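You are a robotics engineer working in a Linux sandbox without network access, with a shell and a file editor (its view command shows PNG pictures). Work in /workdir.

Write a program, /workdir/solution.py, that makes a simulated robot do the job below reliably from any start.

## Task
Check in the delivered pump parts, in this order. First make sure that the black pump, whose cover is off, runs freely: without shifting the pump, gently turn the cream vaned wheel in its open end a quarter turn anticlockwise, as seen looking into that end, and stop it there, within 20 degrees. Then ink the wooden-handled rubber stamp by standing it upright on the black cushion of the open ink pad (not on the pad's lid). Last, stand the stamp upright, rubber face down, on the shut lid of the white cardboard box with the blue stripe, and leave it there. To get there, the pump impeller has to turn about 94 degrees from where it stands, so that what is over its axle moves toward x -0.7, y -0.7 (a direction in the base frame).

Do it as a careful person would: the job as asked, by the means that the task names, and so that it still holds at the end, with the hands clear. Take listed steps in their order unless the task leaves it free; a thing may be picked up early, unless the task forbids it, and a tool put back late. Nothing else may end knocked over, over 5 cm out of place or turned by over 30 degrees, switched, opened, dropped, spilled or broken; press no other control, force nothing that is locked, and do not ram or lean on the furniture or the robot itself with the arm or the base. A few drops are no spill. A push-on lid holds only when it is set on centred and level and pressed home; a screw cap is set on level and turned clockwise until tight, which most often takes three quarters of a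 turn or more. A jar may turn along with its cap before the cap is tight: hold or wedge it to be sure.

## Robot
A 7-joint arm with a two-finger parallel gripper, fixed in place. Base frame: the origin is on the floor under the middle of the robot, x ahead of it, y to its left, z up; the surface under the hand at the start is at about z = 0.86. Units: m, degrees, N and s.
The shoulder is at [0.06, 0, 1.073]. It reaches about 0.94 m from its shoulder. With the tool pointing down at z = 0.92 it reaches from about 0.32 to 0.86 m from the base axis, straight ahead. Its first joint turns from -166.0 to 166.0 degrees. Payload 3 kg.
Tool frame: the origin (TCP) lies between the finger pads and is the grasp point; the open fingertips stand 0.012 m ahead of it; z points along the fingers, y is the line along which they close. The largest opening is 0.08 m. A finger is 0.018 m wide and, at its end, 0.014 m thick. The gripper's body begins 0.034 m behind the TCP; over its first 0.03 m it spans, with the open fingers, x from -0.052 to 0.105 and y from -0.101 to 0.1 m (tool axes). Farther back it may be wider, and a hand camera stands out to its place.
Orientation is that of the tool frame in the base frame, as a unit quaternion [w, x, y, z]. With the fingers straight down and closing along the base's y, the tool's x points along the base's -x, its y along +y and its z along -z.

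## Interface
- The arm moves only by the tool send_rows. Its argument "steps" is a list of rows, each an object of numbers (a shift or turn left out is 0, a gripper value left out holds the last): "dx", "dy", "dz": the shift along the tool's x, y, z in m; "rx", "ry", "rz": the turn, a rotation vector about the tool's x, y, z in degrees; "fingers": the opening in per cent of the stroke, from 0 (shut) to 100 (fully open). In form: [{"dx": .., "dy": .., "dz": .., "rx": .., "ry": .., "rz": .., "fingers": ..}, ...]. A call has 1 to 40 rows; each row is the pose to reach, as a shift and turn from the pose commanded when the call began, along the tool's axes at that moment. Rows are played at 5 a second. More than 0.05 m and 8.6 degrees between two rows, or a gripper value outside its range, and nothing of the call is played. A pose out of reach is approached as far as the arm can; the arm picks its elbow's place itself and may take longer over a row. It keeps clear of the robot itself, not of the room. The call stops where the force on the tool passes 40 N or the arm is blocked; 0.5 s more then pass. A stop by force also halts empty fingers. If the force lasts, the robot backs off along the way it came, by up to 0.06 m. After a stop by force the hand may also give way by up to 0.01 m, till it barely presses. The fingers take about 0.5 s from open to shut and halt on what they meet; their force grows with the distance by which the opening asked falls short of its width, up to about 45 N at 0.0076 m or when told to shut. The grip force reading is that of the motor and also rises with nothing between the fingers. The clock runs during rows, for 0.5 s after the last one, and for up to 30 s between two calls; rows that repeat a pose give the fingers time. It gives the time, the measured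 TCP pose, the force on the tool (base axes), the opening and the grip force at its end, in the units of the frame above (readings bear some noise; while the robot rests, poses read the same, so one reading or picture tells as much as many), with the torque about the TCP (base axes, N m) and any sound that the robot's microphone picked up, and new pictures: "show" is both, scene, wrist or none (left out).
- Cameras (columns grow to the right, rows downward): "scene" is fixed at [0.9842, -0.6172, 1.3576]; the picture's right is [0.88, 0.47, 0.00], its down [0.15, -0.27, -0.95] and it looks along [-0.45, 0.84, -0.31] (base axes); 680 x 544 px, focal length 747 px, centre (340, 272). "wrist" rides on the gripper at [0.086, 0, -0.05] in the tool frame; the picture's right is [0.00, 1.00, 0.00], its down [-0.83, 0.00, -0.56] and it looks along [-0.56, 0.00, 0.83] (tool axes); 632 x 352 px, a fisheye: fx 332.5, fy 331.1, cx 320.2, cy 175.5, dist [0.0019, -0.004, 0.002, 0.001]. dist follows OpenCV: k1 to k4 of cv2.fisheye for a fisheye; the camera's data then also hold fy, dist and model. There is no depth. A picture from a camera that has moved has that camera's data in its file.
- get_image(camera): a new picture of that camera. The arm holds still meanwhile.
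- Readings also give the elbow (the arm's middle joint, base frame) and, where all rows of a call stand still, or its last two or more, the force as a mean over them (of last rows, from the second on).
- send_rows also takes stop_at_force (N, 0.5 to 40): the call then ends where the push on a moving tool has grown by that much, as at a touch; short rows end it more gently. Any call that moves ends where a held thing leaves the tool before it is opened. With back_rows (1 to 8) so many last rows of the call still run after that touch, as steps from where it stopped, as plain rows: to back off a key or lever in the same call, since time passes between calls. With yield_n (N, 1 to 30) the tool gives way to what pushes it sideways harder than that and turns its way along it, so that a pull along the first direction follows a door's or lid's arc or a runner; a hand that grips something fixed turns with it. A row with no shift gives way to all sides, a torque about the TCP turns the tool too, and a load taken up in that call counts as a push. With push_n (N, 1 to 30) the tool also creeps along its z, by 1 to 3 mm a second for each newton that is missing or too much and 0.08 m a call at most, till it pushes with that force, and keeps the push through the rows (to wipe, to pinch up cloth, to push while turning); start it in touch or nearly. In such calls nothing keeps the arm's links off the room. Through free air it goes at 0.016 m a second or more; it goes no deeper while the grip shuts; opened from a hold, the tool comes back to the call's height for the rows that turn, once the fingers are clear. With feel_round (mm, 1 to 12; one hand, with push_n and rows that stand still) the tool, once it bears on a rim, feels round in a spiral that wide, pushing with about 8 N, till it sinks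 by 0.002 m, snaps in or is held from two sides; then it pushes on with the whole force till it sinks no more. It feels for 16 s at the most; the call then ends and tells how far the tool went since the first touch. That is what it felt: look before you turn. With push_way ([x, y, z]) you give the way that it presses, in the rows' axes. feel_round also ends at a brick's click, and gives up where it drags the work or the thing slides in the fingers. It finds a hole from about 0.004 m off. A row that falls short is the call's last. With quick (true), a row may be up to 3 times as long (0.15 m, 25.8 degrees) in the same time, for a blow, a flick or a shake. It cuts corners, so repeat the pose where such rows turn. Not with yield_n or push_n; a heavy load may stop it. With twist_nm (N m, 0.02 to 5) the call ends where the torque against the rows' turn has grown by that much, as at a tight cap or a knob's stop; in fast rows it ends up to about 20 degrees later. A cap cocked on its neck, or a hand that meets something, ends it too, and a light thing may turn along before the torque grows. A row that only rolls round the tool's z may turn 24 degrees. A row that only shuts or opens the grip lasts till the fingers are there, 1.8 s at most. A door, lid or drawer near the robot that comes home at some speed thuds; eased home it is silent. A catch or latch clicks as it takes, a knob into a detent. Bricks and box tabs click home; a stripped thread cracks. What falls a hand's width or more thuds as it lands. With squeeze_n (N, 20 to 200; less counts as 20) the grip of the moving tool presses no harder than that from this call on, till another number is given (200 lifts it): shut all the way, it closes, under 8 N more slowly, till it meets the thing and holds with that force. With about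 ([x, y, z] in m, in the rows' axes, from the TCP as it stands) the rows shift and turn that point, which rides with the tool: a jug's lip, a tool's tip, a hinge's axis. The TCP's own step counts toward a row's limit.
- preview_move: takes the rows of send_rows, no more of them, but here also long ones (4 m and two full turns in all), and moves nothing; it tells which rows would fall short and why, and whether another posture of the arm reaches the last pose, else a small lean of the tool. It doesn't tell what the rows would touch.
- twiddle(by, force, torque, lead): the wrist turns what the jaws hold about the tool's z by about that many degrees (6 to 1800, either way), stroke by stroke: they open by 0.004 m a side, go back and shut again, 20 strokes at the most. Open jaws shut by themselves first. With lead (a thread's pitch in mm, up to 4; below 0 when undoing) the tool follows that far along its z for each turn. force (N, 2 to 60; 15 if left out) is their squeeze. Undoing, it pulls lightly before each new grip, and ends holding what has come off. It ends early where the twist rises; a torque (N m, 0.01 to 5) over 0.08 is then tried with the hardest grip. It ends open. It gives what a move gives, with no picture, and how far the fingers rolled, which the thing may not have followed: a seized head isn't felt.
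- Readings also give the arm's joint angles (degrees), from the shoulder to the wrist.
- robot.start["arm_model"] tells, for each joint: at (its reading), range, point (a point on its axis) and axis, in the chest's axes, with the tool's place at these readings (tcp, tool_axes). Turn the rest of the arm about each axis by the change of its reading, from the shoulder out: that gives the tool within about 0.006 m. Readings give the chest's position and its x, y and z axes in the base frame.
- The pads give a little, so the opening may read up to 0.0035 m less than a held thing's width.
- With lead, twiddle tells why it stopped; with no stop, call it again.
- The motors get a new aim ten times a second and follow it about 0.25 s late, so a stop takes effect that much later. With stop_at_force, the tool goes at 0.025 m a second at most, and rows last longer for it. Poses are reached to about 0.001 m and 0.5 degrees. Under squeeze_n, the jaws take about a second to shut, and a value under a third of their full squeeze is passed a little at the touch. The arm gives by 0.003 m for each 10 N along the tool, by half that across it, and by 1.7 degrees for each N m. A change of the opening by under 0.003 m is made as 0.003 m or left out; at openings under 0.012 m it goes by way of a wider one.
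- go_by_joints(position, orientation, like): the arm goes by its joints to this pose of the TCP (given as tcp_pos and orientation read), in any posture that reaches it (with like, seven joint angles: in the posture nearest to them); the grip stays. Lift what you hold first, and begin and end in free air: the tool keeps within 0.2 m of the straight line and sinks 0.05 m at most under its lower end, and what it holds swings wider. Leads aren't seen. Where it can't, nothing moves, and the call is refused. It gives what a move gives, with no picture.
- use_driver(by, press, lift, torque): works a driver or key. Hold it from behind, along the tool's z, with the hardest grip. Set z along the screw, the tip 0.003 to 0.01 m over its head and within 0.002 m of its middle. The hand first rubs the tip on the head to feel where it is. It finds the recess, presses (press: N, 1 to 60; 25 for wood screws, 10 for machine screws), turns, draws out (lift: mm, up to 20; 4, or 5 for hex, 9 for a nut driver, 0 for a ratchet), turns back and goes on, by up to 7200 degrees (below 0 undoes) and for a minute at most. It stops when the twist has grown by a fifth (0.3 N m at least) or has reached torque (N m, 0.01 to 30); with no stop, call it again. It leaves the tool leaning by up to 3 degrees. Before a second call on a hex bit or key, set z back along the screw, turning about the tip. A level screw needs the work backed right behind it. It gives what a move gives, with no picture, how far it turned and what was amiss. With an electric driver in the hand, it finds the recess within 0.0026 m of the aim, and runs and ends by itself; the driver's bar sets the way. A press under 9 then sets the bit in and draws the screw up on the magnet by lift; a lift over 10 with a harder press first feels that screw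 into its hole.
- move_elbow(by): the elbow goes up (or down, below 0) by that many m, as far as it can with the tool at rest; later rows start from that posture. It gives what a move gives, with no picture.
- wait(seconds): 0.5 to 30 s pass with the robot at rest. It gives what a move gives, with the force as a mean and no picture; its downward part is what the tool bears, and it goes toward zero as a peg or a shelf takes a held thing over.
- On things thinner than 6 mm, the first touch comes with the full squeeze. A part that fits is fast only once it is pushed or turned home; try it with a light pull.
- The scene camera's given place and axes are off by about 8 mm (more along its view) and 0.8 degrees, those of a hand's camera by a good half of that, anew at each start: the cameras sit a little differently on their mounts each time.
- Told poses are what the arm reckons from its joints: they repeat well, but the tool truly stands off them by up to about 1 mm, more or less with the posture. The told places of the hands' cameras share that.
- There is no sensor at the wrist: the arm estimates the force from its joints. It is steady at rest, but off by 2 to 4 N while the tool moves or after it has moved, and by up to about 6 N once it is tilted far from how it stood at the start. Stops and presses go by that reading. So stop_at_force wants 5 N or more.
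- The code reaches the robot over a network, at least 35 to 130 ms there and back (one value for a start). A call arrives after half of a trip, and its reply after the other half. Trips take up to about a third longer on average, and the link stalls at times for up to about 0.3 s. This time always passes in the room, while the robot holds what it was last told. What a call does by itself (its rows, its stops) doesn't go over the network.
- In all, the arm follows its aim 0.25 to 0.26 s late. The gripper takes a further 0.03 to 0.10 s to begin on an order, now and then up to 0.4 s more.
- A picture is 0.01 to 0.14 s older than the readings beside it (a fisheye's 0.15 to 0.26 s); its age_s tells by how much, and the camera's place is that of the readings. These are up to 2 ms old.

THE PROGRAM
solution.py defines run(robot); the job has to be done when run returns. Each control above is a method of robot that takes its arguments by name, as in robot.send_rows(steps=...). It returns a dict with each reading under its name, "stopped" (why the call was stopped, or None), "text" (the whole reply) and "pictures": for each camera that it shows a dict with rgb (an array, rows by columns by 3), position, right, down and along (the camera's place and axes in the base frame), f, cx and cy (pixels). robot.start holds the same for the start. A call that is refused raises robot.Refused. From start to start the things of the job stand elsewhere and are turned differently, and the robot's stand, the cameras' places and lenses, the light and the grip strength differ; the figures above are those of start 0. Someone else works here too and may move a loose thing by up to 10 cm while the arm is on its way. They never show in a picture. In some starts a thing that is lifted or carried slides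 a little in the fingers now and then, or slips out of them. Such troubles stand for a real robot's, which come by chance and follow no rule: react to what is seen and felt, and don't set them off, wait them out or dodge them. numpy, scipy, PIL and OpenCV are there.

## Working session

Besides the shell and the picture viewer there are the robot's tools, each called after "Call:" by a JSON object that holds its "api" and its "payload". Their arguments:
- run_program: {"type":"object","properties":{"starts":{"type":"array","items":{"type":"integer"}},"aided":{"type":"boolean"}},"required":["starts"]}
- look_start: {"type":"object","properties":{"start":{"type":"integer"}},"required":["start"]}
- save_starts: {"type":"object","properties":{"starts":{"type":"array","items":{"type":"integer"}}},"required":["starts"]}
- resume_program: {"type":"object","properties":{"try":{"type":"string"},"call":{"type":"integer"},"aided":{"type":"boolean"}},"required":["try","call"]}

Start 0 reads:
time_s: 0.0
tcp_pos: [0.3501, 0.2911, 1.1105]
orientation: [0.0, -0.001, 1.0, 0.0]
force: [0.0, 0.0, 0.0]
moment: [0.0, 0.0, 0.0]
width: 0.08
gripper_force: 0.1
joint angles: [44.0, -25.6, 1.0, 138.9, 0.5, 66.7, 44.6]
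elbow: [0.0139, -0.042, 1.3939]
chest position: [0.0, -0.0001, 1.073]
chest axes: [[1.0, 0.0004, 0.0], [-0.0004, 1.0, 0.0], [0.0, 0.0, 1.0]]
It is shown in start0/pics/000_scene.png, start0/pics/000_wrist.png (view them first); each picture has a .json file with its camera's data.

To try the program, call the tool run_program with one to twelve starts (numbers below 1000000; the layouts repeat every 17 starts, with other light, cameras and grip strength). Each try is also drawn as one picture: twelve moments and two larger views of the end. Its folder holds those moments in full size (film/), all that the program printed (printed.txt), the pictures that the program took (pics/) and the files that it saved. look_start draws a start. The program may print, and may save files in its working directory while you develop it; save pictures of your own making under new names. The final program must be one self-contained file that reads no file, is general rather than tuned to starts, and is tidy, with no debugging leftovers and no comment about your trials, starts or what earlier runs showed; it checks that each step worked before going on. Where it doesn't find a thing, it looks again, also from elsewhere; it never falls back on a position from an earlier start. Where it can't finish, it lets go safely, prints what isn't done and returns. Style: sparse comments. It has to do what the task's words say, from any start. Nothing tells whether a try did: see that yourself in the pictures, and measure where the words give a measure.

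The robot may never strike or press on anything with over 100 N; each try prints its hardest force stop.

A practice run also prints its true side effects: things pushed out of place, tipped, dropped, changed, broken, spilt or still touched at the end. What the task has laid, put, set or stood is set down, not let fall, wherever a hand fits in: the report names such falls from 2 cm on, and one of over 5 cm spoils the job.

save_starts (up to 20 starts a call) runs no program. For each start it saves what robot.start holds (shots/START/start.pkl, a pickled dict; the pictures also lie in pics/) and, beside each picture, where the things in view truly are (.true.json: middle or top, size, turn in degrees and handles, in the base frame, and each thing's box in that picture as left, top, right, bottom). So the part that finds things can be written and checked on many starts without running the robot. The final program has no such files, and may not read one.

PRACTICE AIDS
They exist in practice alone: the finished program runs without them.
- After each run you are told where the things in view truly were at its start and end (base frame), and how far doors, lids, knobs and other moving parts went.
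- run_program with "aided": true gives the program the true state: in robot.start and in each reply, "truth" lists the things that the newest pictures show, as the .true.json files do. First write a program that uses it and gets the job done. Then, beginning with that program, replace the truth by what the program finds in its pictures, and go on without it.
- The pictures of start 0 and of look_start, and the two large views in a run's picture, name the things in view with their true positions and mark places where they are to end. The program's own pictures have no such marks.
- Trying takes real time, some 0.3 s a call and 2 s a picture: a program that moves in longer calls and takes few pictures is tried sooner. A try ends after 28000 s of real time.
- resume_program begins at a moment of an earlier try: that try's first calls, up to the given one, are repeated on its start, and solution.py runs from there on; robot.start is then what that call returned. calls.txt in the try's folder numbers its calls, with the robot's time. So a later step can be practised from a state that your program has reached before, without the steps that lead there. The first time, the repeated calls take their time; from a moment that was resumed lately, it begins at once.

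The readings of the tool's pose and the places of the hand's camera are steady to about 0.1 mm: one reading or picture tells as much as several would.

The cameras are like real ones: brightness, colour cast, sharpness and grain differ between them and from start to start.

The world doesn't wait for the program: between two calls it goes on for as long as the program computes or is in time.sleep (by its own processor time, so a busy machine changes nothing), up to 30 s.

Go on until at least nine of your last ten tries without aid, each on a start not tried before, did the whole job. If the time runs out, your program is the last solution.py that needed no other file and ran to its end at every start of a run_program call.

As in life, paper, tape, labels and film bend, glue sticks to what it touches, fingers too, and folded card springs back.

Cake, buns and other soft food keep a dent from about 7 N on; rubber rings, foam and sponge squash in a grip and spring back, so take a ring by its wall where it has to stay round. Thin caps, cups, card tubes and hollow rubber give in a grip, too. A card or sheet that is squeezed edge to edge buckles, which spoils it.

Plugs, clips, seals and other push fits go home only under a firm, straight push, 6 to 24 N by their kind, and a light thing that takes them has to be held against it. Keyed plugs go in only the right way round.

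```bash
cd /workdir; ls -laR . | head -50; cat start0/pics/*.json; nproc; python3 -V; pip list 2>/dev/null
```

```text
.:
total 16
drwxr-xr-x  4 agent agent 4096 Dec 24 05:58 .
drwxr-xr-x 22 root  root  4096 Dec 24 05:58 ..
drwxr-xr-x  2 agent agent 4096 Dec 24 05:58 pics
drwxr-xr-x  3 agent agent 4096 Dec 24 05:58 start0

./pics:
total 8
drwxr-xr-x 2 agent agent 4096 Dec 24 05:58 .
drwxr-xr-x 4 agent agent 4096 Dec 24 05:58 ..

./start0:
total 12
drwxr-xr-x 3 agent agent 4096 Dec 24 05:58 .
drwxr-xr-x 4 agent agent 4096 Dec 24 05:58 ..
drwxr-xr-x 2 agent agent 4096 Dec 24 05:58 pics

./start0/pics:
total 832
drwxr-xr-x 2 agent agent   4096 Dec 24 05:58 .
drwxr-xr-x 3 agent agent   4096 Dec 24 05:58 ..
-rw-r--r-- 1 agent agent    198 Jan  1  1970 000_scene.json
-rw-r--r-- 1 agent agent 518720 Jan  1  1970 000_scene.png
-rw-r--r-- 1 agent agent    270 Jan  1  1970 000_wrist.json
-rw-r--r-- 1 agent agent 312694 Jan  1  1970 000_wrist.png
{"position": [0.9842, -0.6172, 1.3576], "right": [0.8801, 0.4748, 0.0], "down": [0.1479, -0.2741, -0.9503], "along": [-0.4512, 0.8363, -0.3115], "f": 747.3, "cx": 340.0, "cy": 272.0, "age_s": 0.079}{"position": [0.2637, 0.2907, 1.1613], "right": [-0.0003, 1.0, -0.0005], "down": [0.8274, 0.0006, 0.5617], "along": [0.5617, -0.0003, -0.8274], "f": 332.5, "cx": 320.2, "cy": 175.5, "fy": 331.1, "dist": [0.0019, -0.004, 0.002, 0.001], "model": "fisheye", "age_s": 0.215}2
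Python 3.13.15
```

View /workdir/start0/pics/000_scene.png

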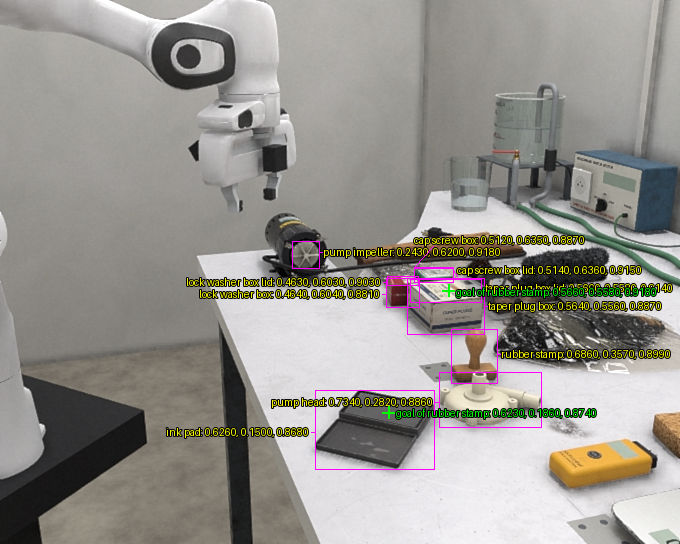

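View /workdir/start0/pics/000_wrist.png

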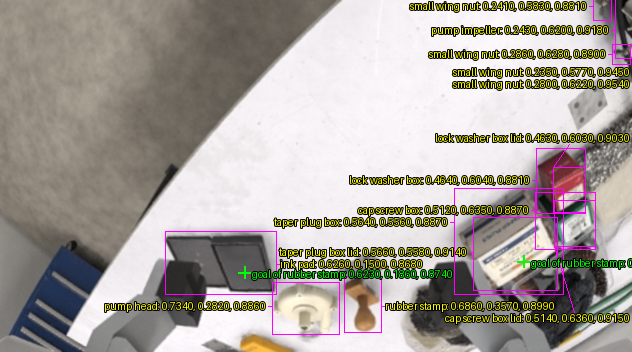

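Call:
{"api": "save_starts", "payload": {"starts": [0,1,2,3,4,5,6,7,8,9,10,11,12,13,14,15,16]}}

```text
shots/0: start.pkl, pics/000_scene.true.json, pics/000_wrist.true.json
shots/1: start.pkl, pics/000_scene.true.json, pics/000_wrist.true.json
shots/2: start.pkl, pics/000_scene.true.json, pics/000_wrist.true.json
shots/3: start.pkl, pics/000_scene.true.json, pics/000_wrist.true.json
shots/4: start.pkl, pics/000_scene.true.json, pics/000_wrist.true.json
shots/5: start.pkl, pics/000_scene.true.json, pics/000_wrist.true.json
shots/6: start.pkl, pics/000_scene.true.json, pics/000_wrist.true.json
shots/7: start.pkl, pics/000_scene.true.json, pics/000_wrist.true.json
shots/8: start.pkl, pics/000_scene.true.json, pics/000_wrist.true.json
shots/9: start.pkl, pics/000_scene.true.json, pics/000_wrist.true.json
shots/10: start.pkl, pics/000_scene.true.json, pics/000_wrist.true.json
shots/11: start.pkl, pics/000_scene.true.json, pics/000_wrist.true.json
shots/12: start.pkl, pics/000_scene.true.json, pics/000_wrist.true.json
shots/13: start.pkl, pics/000_scene.true.json, pics/000_wrist.true.json
shots/14: start.pkl, pics/000_scene.true.json, pics/000_wrist.true.json
shots/15: start.pkl, pics/000_scene.true.json, pics/000_wrist.true.json
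shots/16: start.pkl, pics/000_scene.true.json, pics/000_wrist.true.json
```

```bash
cd /workdir; ls -R shots | head -30; ls pics | head; python3 -c "
import numpy, scipy, cv2, PIL; print(numpy.__version__, scipy.__version__, cv2.__version__, PIL.__version__)"; python3 -c "import matplotlib"; python3 -c "import sklearn"; python3 -c "import torch"; python3 -c "import skimage"; which gcc g++ cc; free -g
```

```text
shots:
0
1
10
11
12
13
14
15
16
2
3
4
5
6
7
8
9

shots/0:
pics
start.pkl

shots/0/pics:
000_scene.json
000_scene.png
000_scene.true.json
000_wrist.json
000_wrist.png
000_wrist.true.json
2.3.5 1.16.1 4.12.0 12.3.0
               total        used        free      shared  buff/cache   available
Mem:               3           0           3           0           0           3
Swap:              0           0           0Traceback (most recent call last):
  File "<string>", line 1, in <module>
    import matplotlib
ModuleNotFoundError: No module named 'matplotlib'
Traceback (most recent call last):
  File "<string>", line 1, in <module>
    import sklearn
ModuleNotFoundError: No module named 'sklearn'
Traceback (most recent call last):
  File "<string>", line 1, in <module>
    import torch
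ModuleNotFoundError: No module named 'torch'
Traceback (most recent call last):
  File "<string>", line 1, in <module>
    import skimage
ModuleNotFoundError: No module named 'skimage'
which: no gcc in (/usr/local/sbin:/usr/local/bin:/usr/sbin:/usr/bin:/sbin:/bin)
which: no g++ in (/usr/local/sbin:/usr/local/bin:/usr/sbin:/usr/bin:/sbin:/bin)
which: no cc in (/usr/local/sbin:/usr/local/bin:/usr/sbin:/usr/bin:/sbin:/bin)
```

```bash
cd /workdir; cat shots/0/pics/000_scene.true.json; echo; python3 -c "
import pickle
s=pickle.load(open('shots/0/start.pkl','rb'))
for k,v in s.items():
    if k=='pictures':
        for c,p in v.items(): print(c,{a:(b if a!='rgb' else b.shape) for a,b in p.items()})
    else: print(k,v)
"
mkdir -p v; python3 -c "
import cv2,numpy as np
for g in range(3):
    ims=[cv2.imread(f'shots/{i}/pics/000_scene.png') for i in range(g*6,min(17,g*6+6))]
    ims=[cv2.resize(i,(680,544)) for i in ims]
    while len(ims)<6: ims.append(ims[0]*0)
    cv2.imwrite(f'v/sc{g}.png',np.vstack([np.hstack(ims[:3]),np.hstack(ims[3:])]))
"
```

```text
{"time_s": 0.0, "things": [{"name": "pump impeller", "centre": [0.243, 0.62, 0.918], "moves": "turns", "axis": [0.71, -0.71, 0.0], "pivot": [0.244, 0.619, 0.918], "now": -3.9, "shut_open": [0.0, 360.0], "box": [292, 241, 319, 268]}, {"name": "rubber stamp", "centre": [0.686, 0.357, 0.899], "size": [0.062, 0.032, 0.078], "yaw": -144.0, "tilt": 0, "foot_top_z": [0.86, 0.938], "handles": [[0.686, 0.357, 0.921]], "box": [451, 329, 497, 383]}, {"name": "ink pad", "top": [0.623, 0.186, 0.874], "size": [0.096, 0.058], "yaw": -176.0}, {"name": "taper plug box lid", "centre": [0.566, 0.558, 0.914], "handles": [[0.598, 0.589, 0.914]], "moves": "turns", "axis": [0.7, -0.72, 0.0], "pivot": [0.531, 0.524, 0.914], "now": -0.0, "shut_open":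 [0.0, 150.0], "box": [410, 279, 481, 302]}, {"name": "small wing nut", "centre": [0.235, 0.577, 0.945], "size": [0.023, 0.009, 0.012], "yaw": 45.0, "tilt": 90, "foot_top_z": [0.941, 0.95]}, {"name": "small wing nut", "centre": [0.28, 0.622, 0.954], "size": [0.023, 0.009, 0.012], "yaw": 45.0, "tilt": 90, "foot_top_z": [0.95, 0.959]}, {"name": "small wing nut", "centre": [0.241, 0.583, 0.881], "size": [0.023, 0.009, 0.012], "yaw": 45.0, "tilt": 90, "foot_top_z": [0.877, 0.886]}, {"name": "ink pad", "centre": [0.626, 0.15, 0.868], "size": [0.11, 0.144, 0.016], "yaw": -176.0, "tilt": 0, "foot_top_z": [0.86, 0.876], "box": [315, 390, 434, 469]}, {"name": "lock washer box lid", "centre": [0.463, 0.603, 0.903], "handles": [[0.443, 0.589, 0.903]], "moves": "turns", "axis": [-0.57, 0.82, 0.0], "pivot": [0.486, 0.619, 0.903], "now": -0.0, "shut_open": [0.0, 150.0], "box": [387, 276, 418, 285]}, {"name": "lock washer box", "centre": [0.464, 0.604, 0.881], "size": [0.046, 0.052, 0.042], "yaw": -55.0, "tilt": 0, "foot_top_z": [0.86, 0.902], "box": [386, 278, 419, 307]}, {"name": "small wing nut", "centre": [0.286, 0.628, 0.89], "size": [0.009, 0.023, 0.012], "yaw": 45.0, "tilt": 90, "foot_top_z": [0.879, 0.902]}, {"name": "taper plug box", "centre": [0.564, 0.556, 0.887], "size": [0.112, 0.093, 0.055], "yaw": -46.0, "tilt": 0, "foot_top_z": [0.86, 0.915], "box": [407, 278, 484, 334]}, {"name": "cap screw box lid", "centre": [0.514, 0.636, 0.915], "handles": [[0.533, 0.654, 0.915]], "moves": "turns", "axis": [0.67, -0.75, 0.0], "pivot": [0.492, 0.616, 0.915], "now": -0.0, "shut_open": [0.0, 150.0], "box": [414, 268, 453, 279]}, {"name": "cap screw box", "centre": [0.512, 0.635, 0.887], "size": [0.057, 0.056, 0.054], "yaw": -48.0, "tilt": 0, "foot_top_z": [0.86, 0.914], "box": [414, 267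, 453, 282]}, {"name": "pump head", "centre": [0.734, 0.282, 0.886], "size": [0.091, 0.128, 0.052], "yaw": -45.0, "tilt": 0, "foot_top_z": [0.86, 0.912], "box": [439, 372, 541, 427]}]}
stopped None
text time_s: 0.0
tcp_pos: [0.3501, 0.2911, 1.1105]
orientation: [0.0, -0.001, 1.0, 0.0]
force: [0.0, 0.0, 0.0]
moment: [0.0, 0.0, 0.0]
width: 0.08
gripper_force: 0.1
joint angles: [44.0, -25.6, 1.0, 138.9, 0.5, 66.7, 44.6]
elbow: [0.0139, -0.042, 1.3939]
chest position: [0.0, -0.0001, 1.073]
chest axes: [[1.0, 0.0004, 0.0], [-0.0004, 1.0, 0.0], [0.0, 0.0, 1.0]]
time_s 0.0
tcp_pos [0.3501, 0.2911, 1.1105]
orientation [0.0, -0.001, 1.0, 0.0]
force [0.0, 0.0, 0.0]
moment [0.0, 0.0, 0.0]
width 0.08
gripper_force 0.1
joint angles [44.0, -25.6, 1.0, 138.9, 0.5, 66.7, 44.6]
elbow [0.0139, -0.042, 1.3939]
chest position [0.0, -0.0001, 1.073]
chest axes [[1.0, 0.0004, 0.0], [-0.0004, 1.0, 0.0], [0.0, 0.0, 1.0]]
scene {'position': array([ 0.9842, -0.6172,  1.3576]), 'right': array([0.8801, 0.4748, 0.    ]), 'down': array([ 0.1479, -0.2741, -0.9503]), 'along': array([-0.4512,  0.8363, -0.3115]), 'f': 747.3, 'cx': 340.0, 'cy': 272.0, 'age_s': 0.079, 'rgb': (544, 680, 3)}
wrist {'position': array([0.2637, 0.2907, 1.1613]), 'right': array([-3.e-04,  1.e+00, -5.e-04]), 'down': array([8.274e-01, 6.000e-04, 5.617e-01]), 'along': array([ 5.617e-01, -3.000e-04, -8.274e-01]), 'f': 332.5, 'cx': 320.2, 'cy': 175.5, 'fy': 331.1, 'dist': array([ 0.0019, -0.004 ,  0.002 ,  0.001 ]), 'model': 'fisheye', 'age_s': 0.215, 'rgb': (352, 632, 3)}
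arm_model {'at': [43.97, -25.64, 0.98, 138.94, 0.45, 66.72, 44.6], 'range': [[-164.0, 164.0], [-99.0, 99.0], [-164.0, 164.0], [6.0, 174.0], [-164.0, 164.0], [-33.0, 179.0], [-209.0, 119.0]], 'point': [[0.06, 0.0, 0.0], [0.06, 0.0, 0.0], [-0.0384, -0.0949, 0.2849], [0.0141, -0.0423, 0.3206], [0.2877, 0.2291, 0.2445], [0.2877, 0.2291, 0.2445], [0.3503, 0.2909, 0.1374]], 'axis': [[0.0, 0.0, 1.0], [-0.6942, 0.7198, 0.0], [-0.3114, -0.3004, 0.9015], [-0.7052, 0.709, -0.0074], [0.6532, 0.6456, -0.3955], [-0.703, 0.7112, -0.0001], [-0.0002, -0.0003, -1.0]], 'slides': [False, False, False, False, False, False, False], 'tcp': [0.3503, 0.2909, 0.0374], 'tool_axes': [[-1.0, -0.0012, 0.0002], [-0.0012, 1.0, -0.0003], [-0.0002, -0.0003, -1.0]]}
```

View /workdir/v/sc0.png

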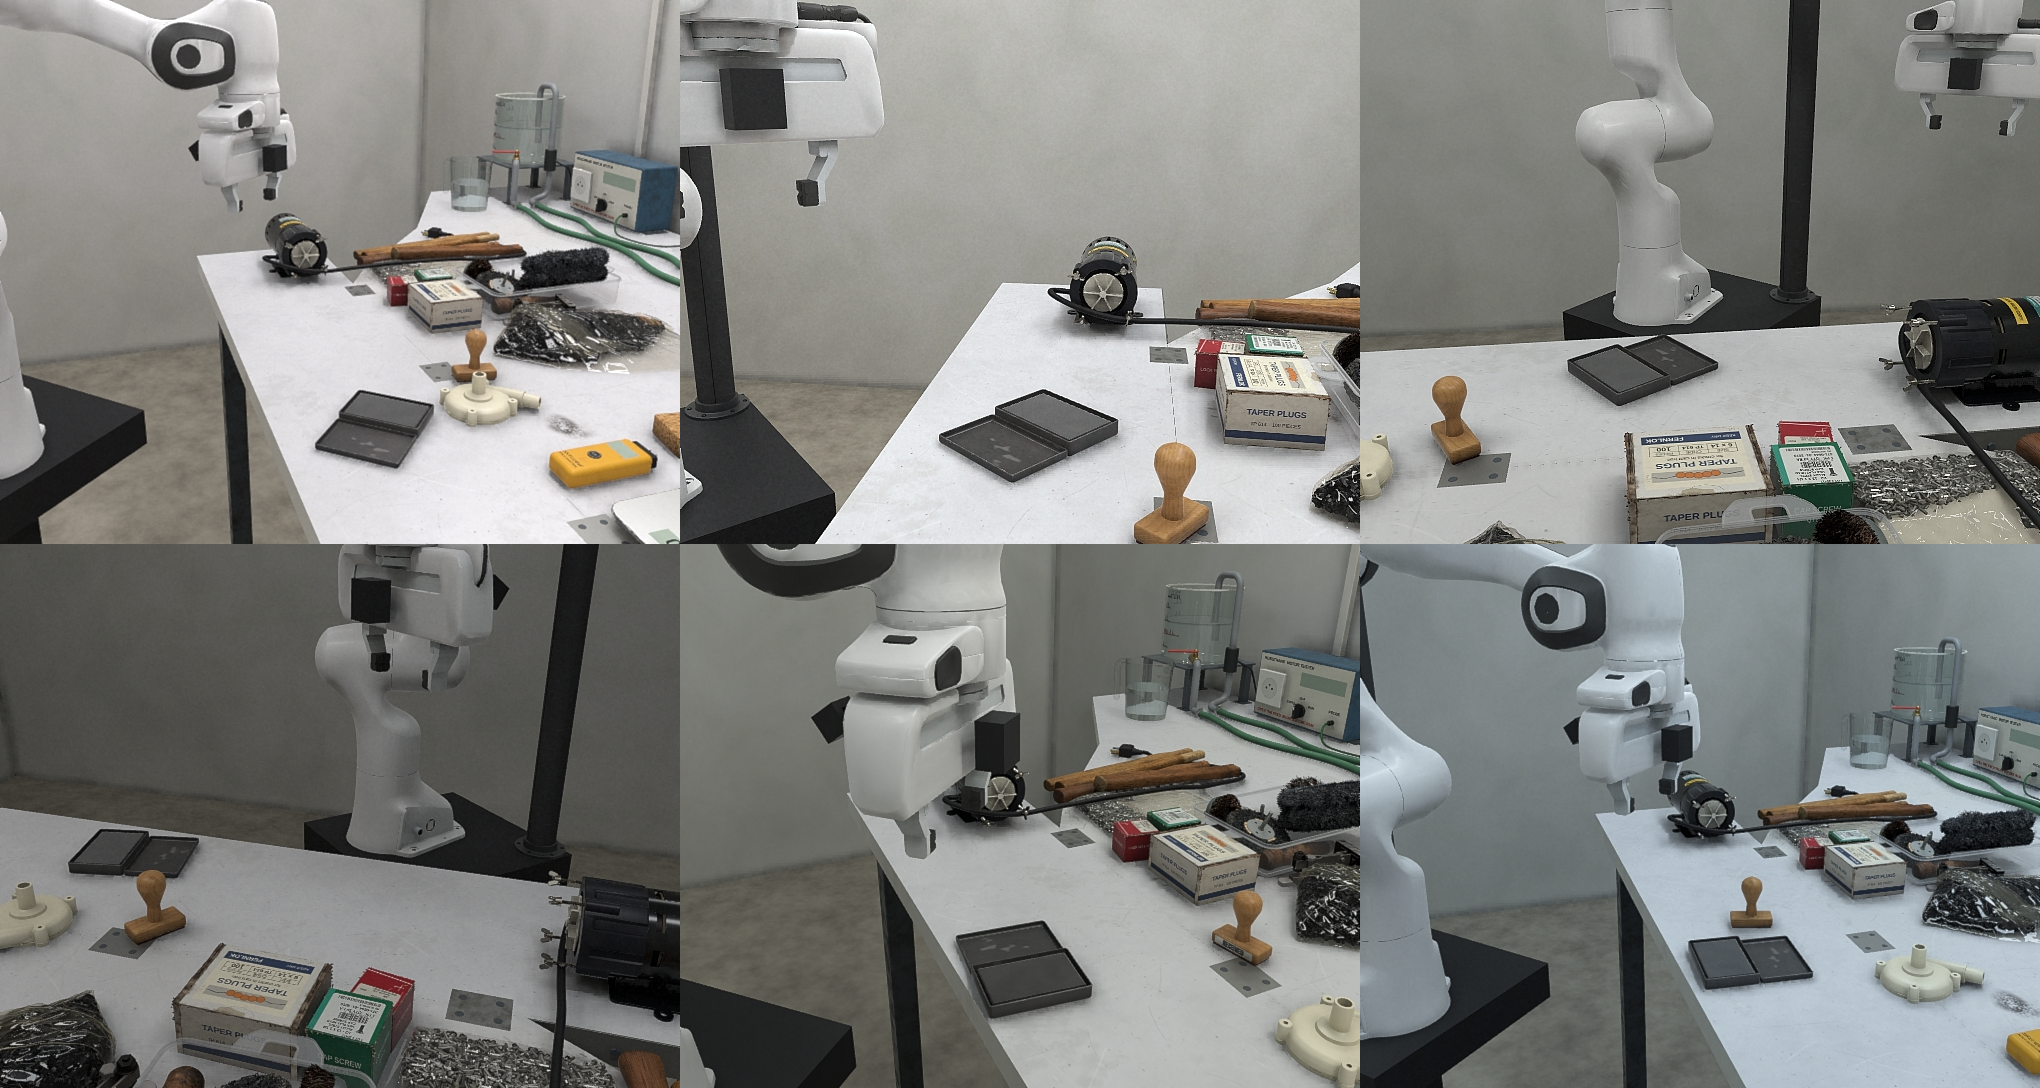

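View /workdir/v/sc1.png

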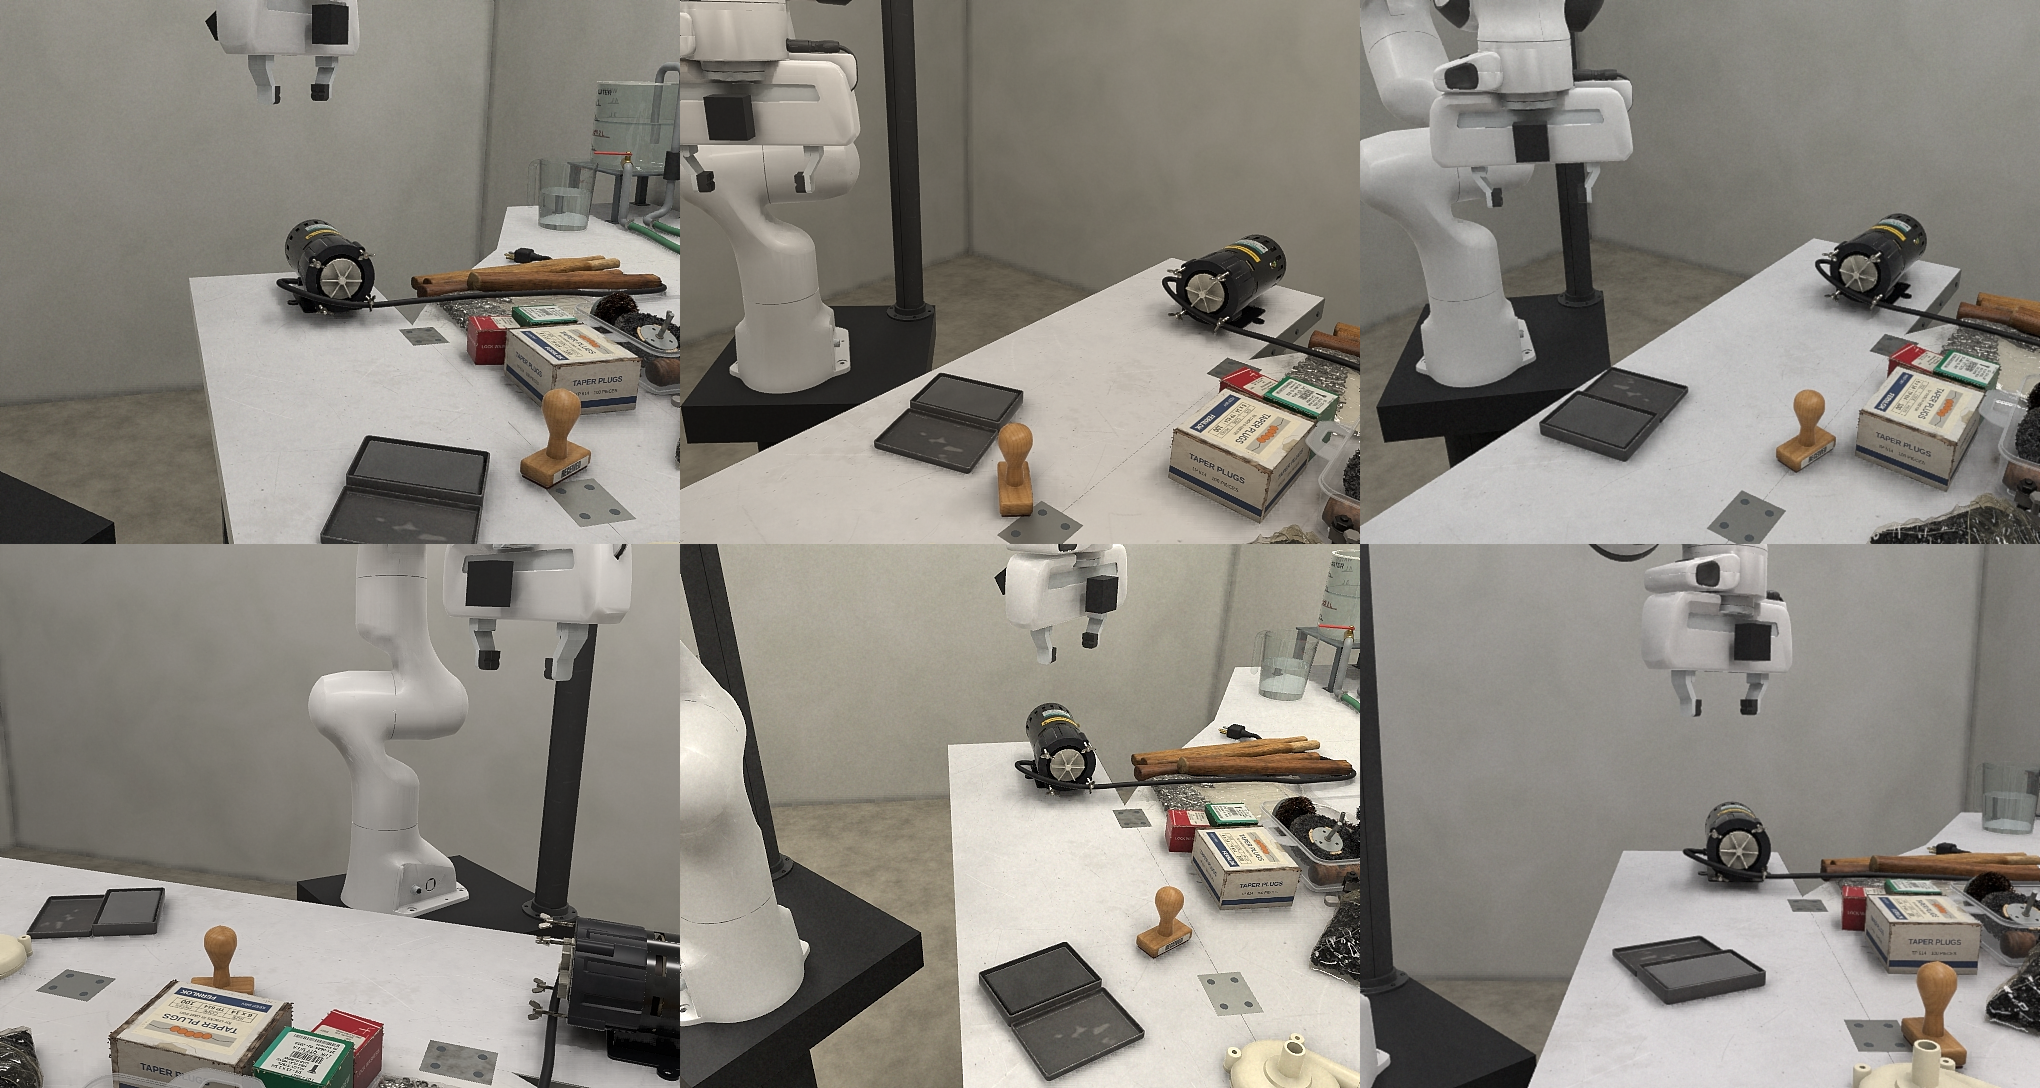

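View /workdir/v/sc2.png

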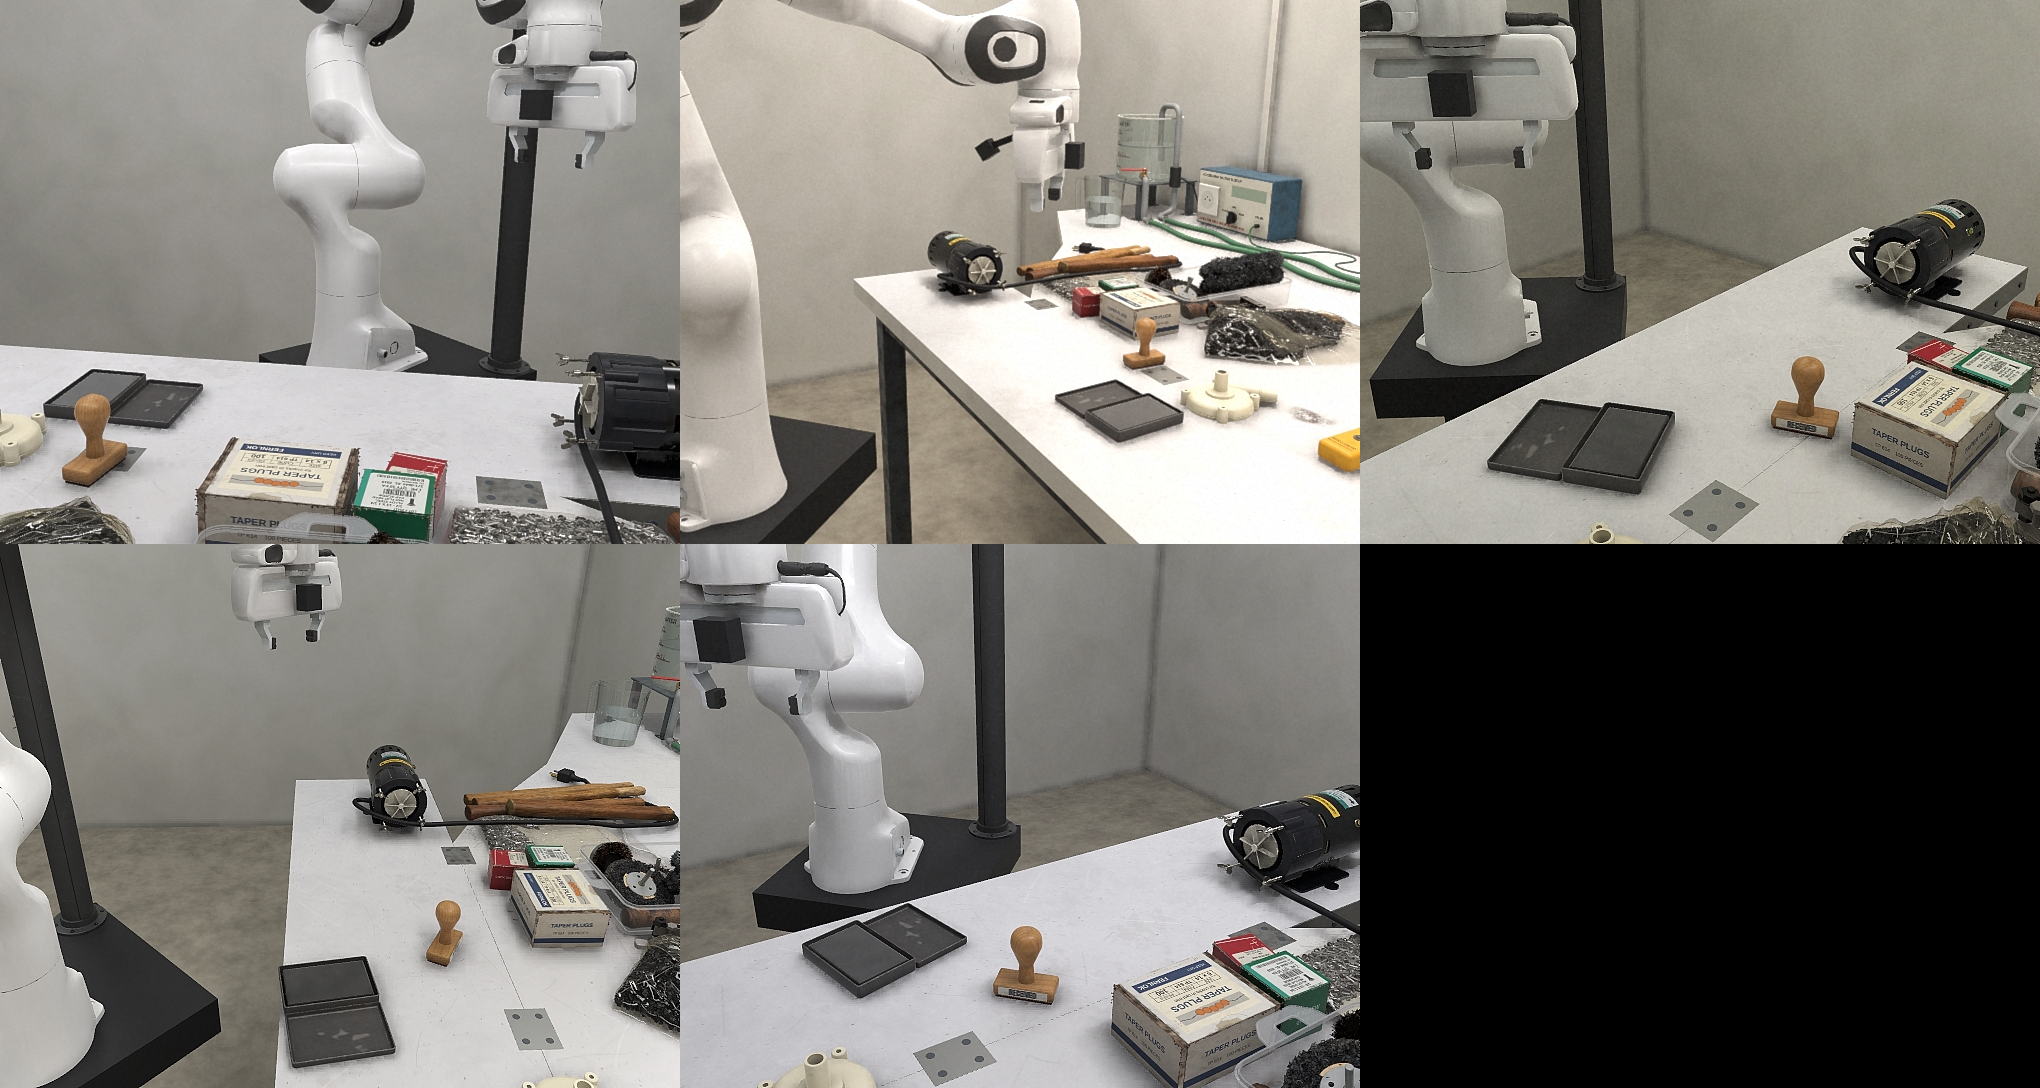

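```bash
cd /workdir; cat > tab.py <<'E'
import json,pickle,numpy as np
for i in range(17):
    s=pickle.load(open(f'shots/{i}/start.pkl','rb'))
    T=json.load(open(f'shots/{i}/pics/000_scene.true.json'))['things']+json.load(open(f'shots/{i}/pics/000_wrist.true.json'))['things']
    d={}
    for t in T:
        n=t['name']+('T' if 'top' in t else '')
        d.setdefault(n,t)
    g=lambda n,*k:[d[n].get(x) for x in k] if n in d else None
    print(i,'tcp',s['tcp_pos'],s['orientation'],'chest',s['chest position'],s['chest axes'][0],'q',s['joint angles'])
    print('   imp',g('pump impeller','pivot','axis','now'),'stamp',g('rubber stamp','centre','yaw','size'))
    print('   pad',g('ink padT','top','yaw','size'),g('ink pad','centre'),'box',g('taper plug box','centre','yaw','size'),'head',g('pump head','centre'))
    p=s['pictures']['scene'];w=s['pictures']['wrist'];print('   cam',p['position'],p['f'],'w',w['f'],w['cx'],w['cy'],w['rgb'].shape, set(d)-{'pump impeller','rubber stamp','ink padT','ink pad','taper plug box','pump head','taper plug box lid','small wing nut','lock washer box lid','lock washer box','cap screw box lid','cap screw box'})
E
python3 tab.py; python3 -c "
import cv2,numpy as np
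ims=[cv2.imread(f'shots/{i}/pics/000_wrist.png') for i in range(12)]
ims=[cv2.resize(i,(632,352)) for i in ims]
cv2.imwrite(f'v/wr.png',np.vstack([np.hstack(ims[k:k+3]) for k in range(0,12,3)]))
"
```

```text
0 tcp [0.3501, 0.2911, 1.1105] [0.0, -0.001, 1.0, 0.0] chest [0.0, -0.0001, 1.073] [1.0, 0.0004, 0.0] q [44.0, -25.6, 1.0, 138.9, 0.5, 66.7, 44.6]
   imp [[0.244, 0.619, 0.918], [0.71, -0.71, 0.0], -3.9] stamp [[0.686, 0.357, 0.899], -144.0, [0.062, 0.032, 0.078]]
   pad [[0.623, 0.186, 0.874], -176.0, [0.096, 0.058]] [[0.626, 0.15, 0.868]] box [[0.564, 0.556, 0.887], -46.0, [0.112, 0.093, 0.055]] head [[0.734, 0.282, 0.886]]
   cam [ 0.9842 -0.6172  1.3576] 747.3 w 332.5 320.2 175.5 (352, 632, 3) set()
1 tcp [0.4034, 0.077, 1.1281] [0.0, 0.0, 1.0, 0.0] chest [-0.0002, -0.0001, 1.073] [1.0, 0.0, 0.0] q [10.5, -37.5, 1.8, 145.3, 1.1, 72.3, 11.6]
   imp [[0.173, 0.619, 0.918], [0.71, -0.71, 0.0], -3.9] stamp [[0.574, 0.33, 0.899], -81.0, [0.062, 0.032, 0.078]]
   pad [[0.374, 0.374, 0.874], -174.0, [0.096, 0.058]] [[0.378, 0.338, 0.868]] box None head [[0.664, 0.282, 0.886]]
   cam [ 0.9274 -0.077   1.1989] 747.3 w 332.5 320.2 175.5 (352, 632, 3) set()
2 tcp [0.0406, 0.5362, 1.1291] [0.0, 0.0, 1.0, 0.0] chest [0.0001, 0.0001, 1.073] [1.0, 0.0, 0.0] q [74.4, -4.2, 17.2, 114.7, 1.3, 69.4, 91.1]
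   imp [[0.28, 0.584, 0.918], [0.71, -0.71, 0.0], -3.9] stamp [[0.66, 0.272, 0.899], -107.0, [0.062, 0.032, 0.078]]
   pad [[0.461, 0.3, 0.874], 77.0, [0.096, 0.058]] None box None head None
   cam [1.0201 0.8388 1.2582] 727.8 w 332.5 320.2 175.5 (352, 632, 3) {'water pump'}
3 tcp [0.3348, 0.4455, 1.1612] [0.0, -0.001, 1.0, 0.0] chest [0.0002, 0.0001, 1.0728] [1.0, 0.0, 0.0] q [57.7, -6.9, 0.6, 113.2, 0.1, 73.7, 58.2]
   imp [[0.209, 0.584, 0.918], [0.71, -0.71, 0.0], -3.9] stamp [[0.564, 0.313, 0.899], 11.0, [0.062, 0.032, 0.078]]
   pad [[0.566, 0.097, 0.874], 56.0, [0.096, 0.058]] None box [[0.529, 0.521, 0.887], -46.0, [0.112, 0.093, 0.055]] head None
   cam [0.7257 1.0101 1.299 ] 711.5 w 332.5 320.2 175.5 (352, 632, 3) {'water pump', 'rusty cup brush', 'screw bag'}
4 tcp [0.3652, 0.0989, 1.0986] [-0.001, 0.0, 1.0, 0.0] chest [-0.0001, 0.0, 1.0729] [1.0, 0.0004, 0.0] q [30.3, -43.9, -10.7, 153.0, -7.8, 70.6, 25.2]
   imp [[0.209, 0.584, 0.918], [0.71, -0.71, 0.0], -3.9] stamp [[0.593, 0.366, 0.899], -33.0, [0.062, 0.032, 0.078]]
   pad [[0.392, 0.217, 0.874], 39.0, [0.096, 0.058]] [[0.37, 0.245, 0.868]] box None head [[0.699, 0.247, 0.886]]
   cam [ 0.583  -0.3335  1.3099] 679.5 w 332.5 320.2 175.5 (352, 632, 3) set()
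5 tcp [0.464, 0.0615, 1.1157] [0.0, 0.0, 1.0, 0.0] chest [-0.0, -0.0, 1.0729] [1.0, 0.0, 0.0] q [7.0, -26.3, 1.5, 138.7, 0.7, 67.5, 8.0]
   imp [[0.28, 0.584, 0.918], [0.71, -0.71, 0.0], -3.9] stamp [[0.499, 0.287, 0.899], -151.0, [0.062, 0.032, 0.078]]
   pad [[0.52, 0.152, 0.874], -49.0, [0.096, 0.058]] [[0.547, 0.175, 0.868]] box None head [[0.77, 0.246, 0.886]]
   cam [ 0.9095 -0.6362  1.3534] 747.3 w 332.5 320.2 175.5 (352, 632, 3) set()
6 tcp [0.2543, 0.4155, 1.1683] [0.0, -0.001, 1.0, 0.0] chest [-0.0, 0.0, 1.0729] [1.0, 0.0004, 0.0] q [64.8, -18.4, 0.1, 123.9, 0.0, 74.4, 64.9]
   imp [[0.209, 0.584, 0.918], [0.71, -0.71, 0.0], -3.9] stamp [[0.566, 0.349, 0.899], 71.0, [0.062, 0.032, 0.078]]
   pad [[0.473, 0.275, 0.874], -164.0, [0.096, 0.058]] [[0.483, 0.241, 0.868]] box [[0.529, 0.521, 0.887], -46.0, [0.112, 0.093, 0.055]] head None
   cam [ 0.7131 -0.2437  1.1938] 747.3 w 332.5 320.2 175.5 (352, 632, 3) {'water pump'}
7 tcp [0.3889, 0.0881, 1.1294] [0.0, -0.002, 1.0, -0.001] chest [0.0, 0.0002, 1.0728] [1.0, 0.0, 0.0] q [13.7, -39.9, 1.1, 146.7, 0.6, 73.2, 14.2]
   imp [[0.173, 0.619, 0.918], [0.71, -0.71, 0.0], -3.9] stamp [[0.52, 0.333, 0.899], -180.0, [0.062, 0.032, 0.078]]
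   pad [[0.368, 0.288, 0.874], -115.0, [0.096, 0.058]] [[0.401, 0.272, 0.868]] box None head [[0.664, 0.282, 0.886]]
   cam [1.0216 0.3081 1.2687] 670.0 w 332.5 320.2 175.5 (352, 632, 3) set()
8 tcp [0.3449, 0.147, 1.1023] [0.0, 0.0, 1.0, -0.001] chest [0.0, 0.0001, 1.0729] [1.0, 0.0, 0.0] q [25.2, -43.3, 1.8, 152.8, 1.3, 70.6, 26.1]
   imp [[0.209, 0.584, 0.918], [0.71, -0.71, 0.0], -3.9] stamp [[0.524, 0.4, 0.899], 120.0, [0.062, 0.032, 0.078]]
   pad [[0.443, 0.193, 0.874], 54.0, [0.096, 0.058]] [[0.414, 0.214, 0.868]] box None head [[0.699, 0.246, 0.886]]
   cam [1.0463 0.1927 1.296 ] 655.1 w 332.5 320.2 175.5 (352, 632, 3) set()
9 tcp [0.2303, 0.5102, 1.1879] [0.0, 0.0, 1.0, 0.0] chest [0.0001, 0.0001, 1.073] [1.0, 0.0004, 0.0] q [71.1, -4.6, 0.4, 106.6, 0.0, 77.9, 71.5]
   imp [[0.209, 0.584, 0.918], [0.71, -0.71, 0.0], -3.9] stamp [[0.478, 0.406, 0.899], 157.0, [0.062, 0.032, 0.078]]
   pad [[0.517, 0.174, 0.874], -109.0, [0.096, 0.058]] None box [[0.529, 0.521, 0.887], -46.0, [0.112, 0.093, 0.055]] head None
   cam [0.6785 1.0379 1.2297] 747.3 w 332.5 320.2 175.5 (352, 632, 3) {'water pump', 'screw bag', 'pump cord'}
10 tcp [0.3003, 0.3708, 1.1528] [0.0, 0.0, 1.0, 0.0] chest [-0.0001, 0.0002, 1.0729] [1.0, 0.0, 0.0] q [55.9, -21.2, 1.0, 128.8, 0.4, 72.4, 56.7]
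   imp [[0.209, 0.513, 0.918], [0.71, -0.71, 0.0], -3.9] stamp [[0.51, 0.276, 0.899], 73.0, [0.062, 0.032, 0.078]]
   pad [[0.442, 0.13, 0.874], -113.0, [0.096, 0.058]] [[0.475, 0.116, 0.868]] box [[0.529, 0.45, 0.887], -46.0, [0.112, 0.093, 0.055]] head None
   cam [ 0.7424 -0.2775  1.3436] 651.5 w 332.5 320.2 175.5 (352, 632, 3) {'water pump', 'rusty cup brush'}
11 tcp [0.2895, 0.3751, 1.1335] [0.0, -0.001, 1.0, 0.0] chest [-0.0, -0.0002, 1.0732] [1.0, 0.0004, 0.0] q [68.2, -21.4, -8.6, 131.6, -3.3, 69.6, 61.3]
   imp [[0.138, 0.584, 0.918], [0.71, -0.71, 0.0], -3.9] stamp [[0.576, 0.323, 0.899], 141.0, [0.062, 0.032, 0.078]]
   pad [[0.345, 0.291, 0.874], 71.0, [0.096, 0.058]] [[0.311, 0.303, 0.868]] box [[0.458, 0.521, 0.887], -46.0, [0.112, 0.093, 0.055]] head None
   cam [ 0.8272 -0.2076  1.1577] 739.5 w 332.5 320.2 175.5 (352, 632, 3) {'water pump', 'rusty cup brush'}
12 tcp [0.0323, 0.383, 1.1369] [0.0, -0.001, 1.0, 0.0] chest [0.0, -0.0, 1.0729] [1.0, 0.0004, 0.0] q [65.8, -34.7, 23.6, 139.3, 13.8, 73.5, 81.5]
   imp [[0.209, 0.584, 0.918], [0.71, -0.71, 0.0], -3.9] stamp [[0.619, 0.338, 0.899], 35.0, [0.062, 0.032, 0.078]]
   pad [[0.562, 0.18, 0.874], 43.0, [0.096, 0.058]] None box None head None
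   cam [0.8308 0.9868 1.216 ] 739.0 w 332.5 320.2 175.5 (352, 632, 3) {'water pump'}
13 tcp [0.4141, 0.3071, 1.1229] [0.0, 0.0, 1.0, 0.0] chest [-0.0, -0.0001, 1.073] [1.0, 0.0004, 0.0] q [39.2, -15.7, 1.5, 128.0, 0.5, 67.6, 40.5]
   imp [[0.209, 0.584, 0.918], [0.71, -0.71, 0.0], -3.9] stamp [[0.565, 0.35, 0.899], -139.0, [0.062, 0.032, 0.078]]
   pad [[0.582, 0.15, 0.874], 49.0, [0.096, 0.058]] [[0.555, 0.173, 0.868]] box [[0.529, 0.521, 0.887], -46.0, [0.112, 0.093, 0.055]] head [[0.699, 0.247, 0.886]]
   cam [ 0.7024 -0.7458  1.316 ] 747.3 w 332.5 320.2 175.5 (352, 632, 3) {'clamp arm'}
14 tcp [0.3972, 0.1048, 1.1128] [0.001, -0.001, 1.0, 0.0] chest [-0.0, 0.0001, 1.0731] [1.0, 0.0, 0.0] q [15.9, -36.9, 1.2, 147.2, 0.7, 69.7, 16.5]
   imp [[0.209, 0.584, 0.918], [0.71, -0.71, 0.0], -3.9] stamp [[0.487, 0.415, 0.899], 67.0, [0.062, 0.032, 0.078]]
   pad [[0.518, 0.239, 0.874], 162.0, [0.096, 0.058]] [[0.507, 0.205, 0.868]] box None head [[0.699, 0.246, 0.886]]
   cam [1.0955 0.2774 1.2805] 747.3 w 332.5 320.2 175.5 (352, 632, 3) set()
15 tcp [0.0224, 0.5129, 1.197] [0.0, 0.0, 1.0, 0.001] chest [0.0001, -0.0, 1.0731] [1.0, 0.0, 0.0] q [46.4, -12.4, 43.2, 109.9, 8.7, 79.3, 87.4]
   imp [[0.173, 0.619, 0.918], [0.71, -0.71, 0.0], -3.9] stamp [[0.419, 0.399, 0.899], 105.0, [0.062, 0.032, 0.078]]
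   pad [[0.358, 0.242, 0.874], -126.0, [0.096, 0.058]] None box None head None
   cam [ 0.7419 -0.1519  1.3607] 607.7 w 332.5 320.2 175.5 (352, 632, 3) {'water pump'}
16 tcp [0.4429, 0.1184, 1.1418] [0.0, 0.002, 1.0, 0.0] chest [0.0001, -0.0001, 1.0731] [1.0, 0.0, 0.0] q [14.6, -28.4, 2.2, 136.6, 1.2, 71.9, 16.3]
   imp [[0.173, 0.619, 0.918], [0.71, -0.71, 0.0], -3.9] stamp [[0.459, 0.392, 0.899], 90.0, [0.062, 0.032, 0.078]]
   pad [[0.453, 0.206, 0.874], 60.0, [0.096, 0.058]] [[0.422, 0.224, 0.868]] box None head [[0.664, 0.282, 0.886]]
   cam [1.0412 0.5405 1.3122] 747.3 w 332.5 320.2 175.5 (352, 632, 3) set()
```

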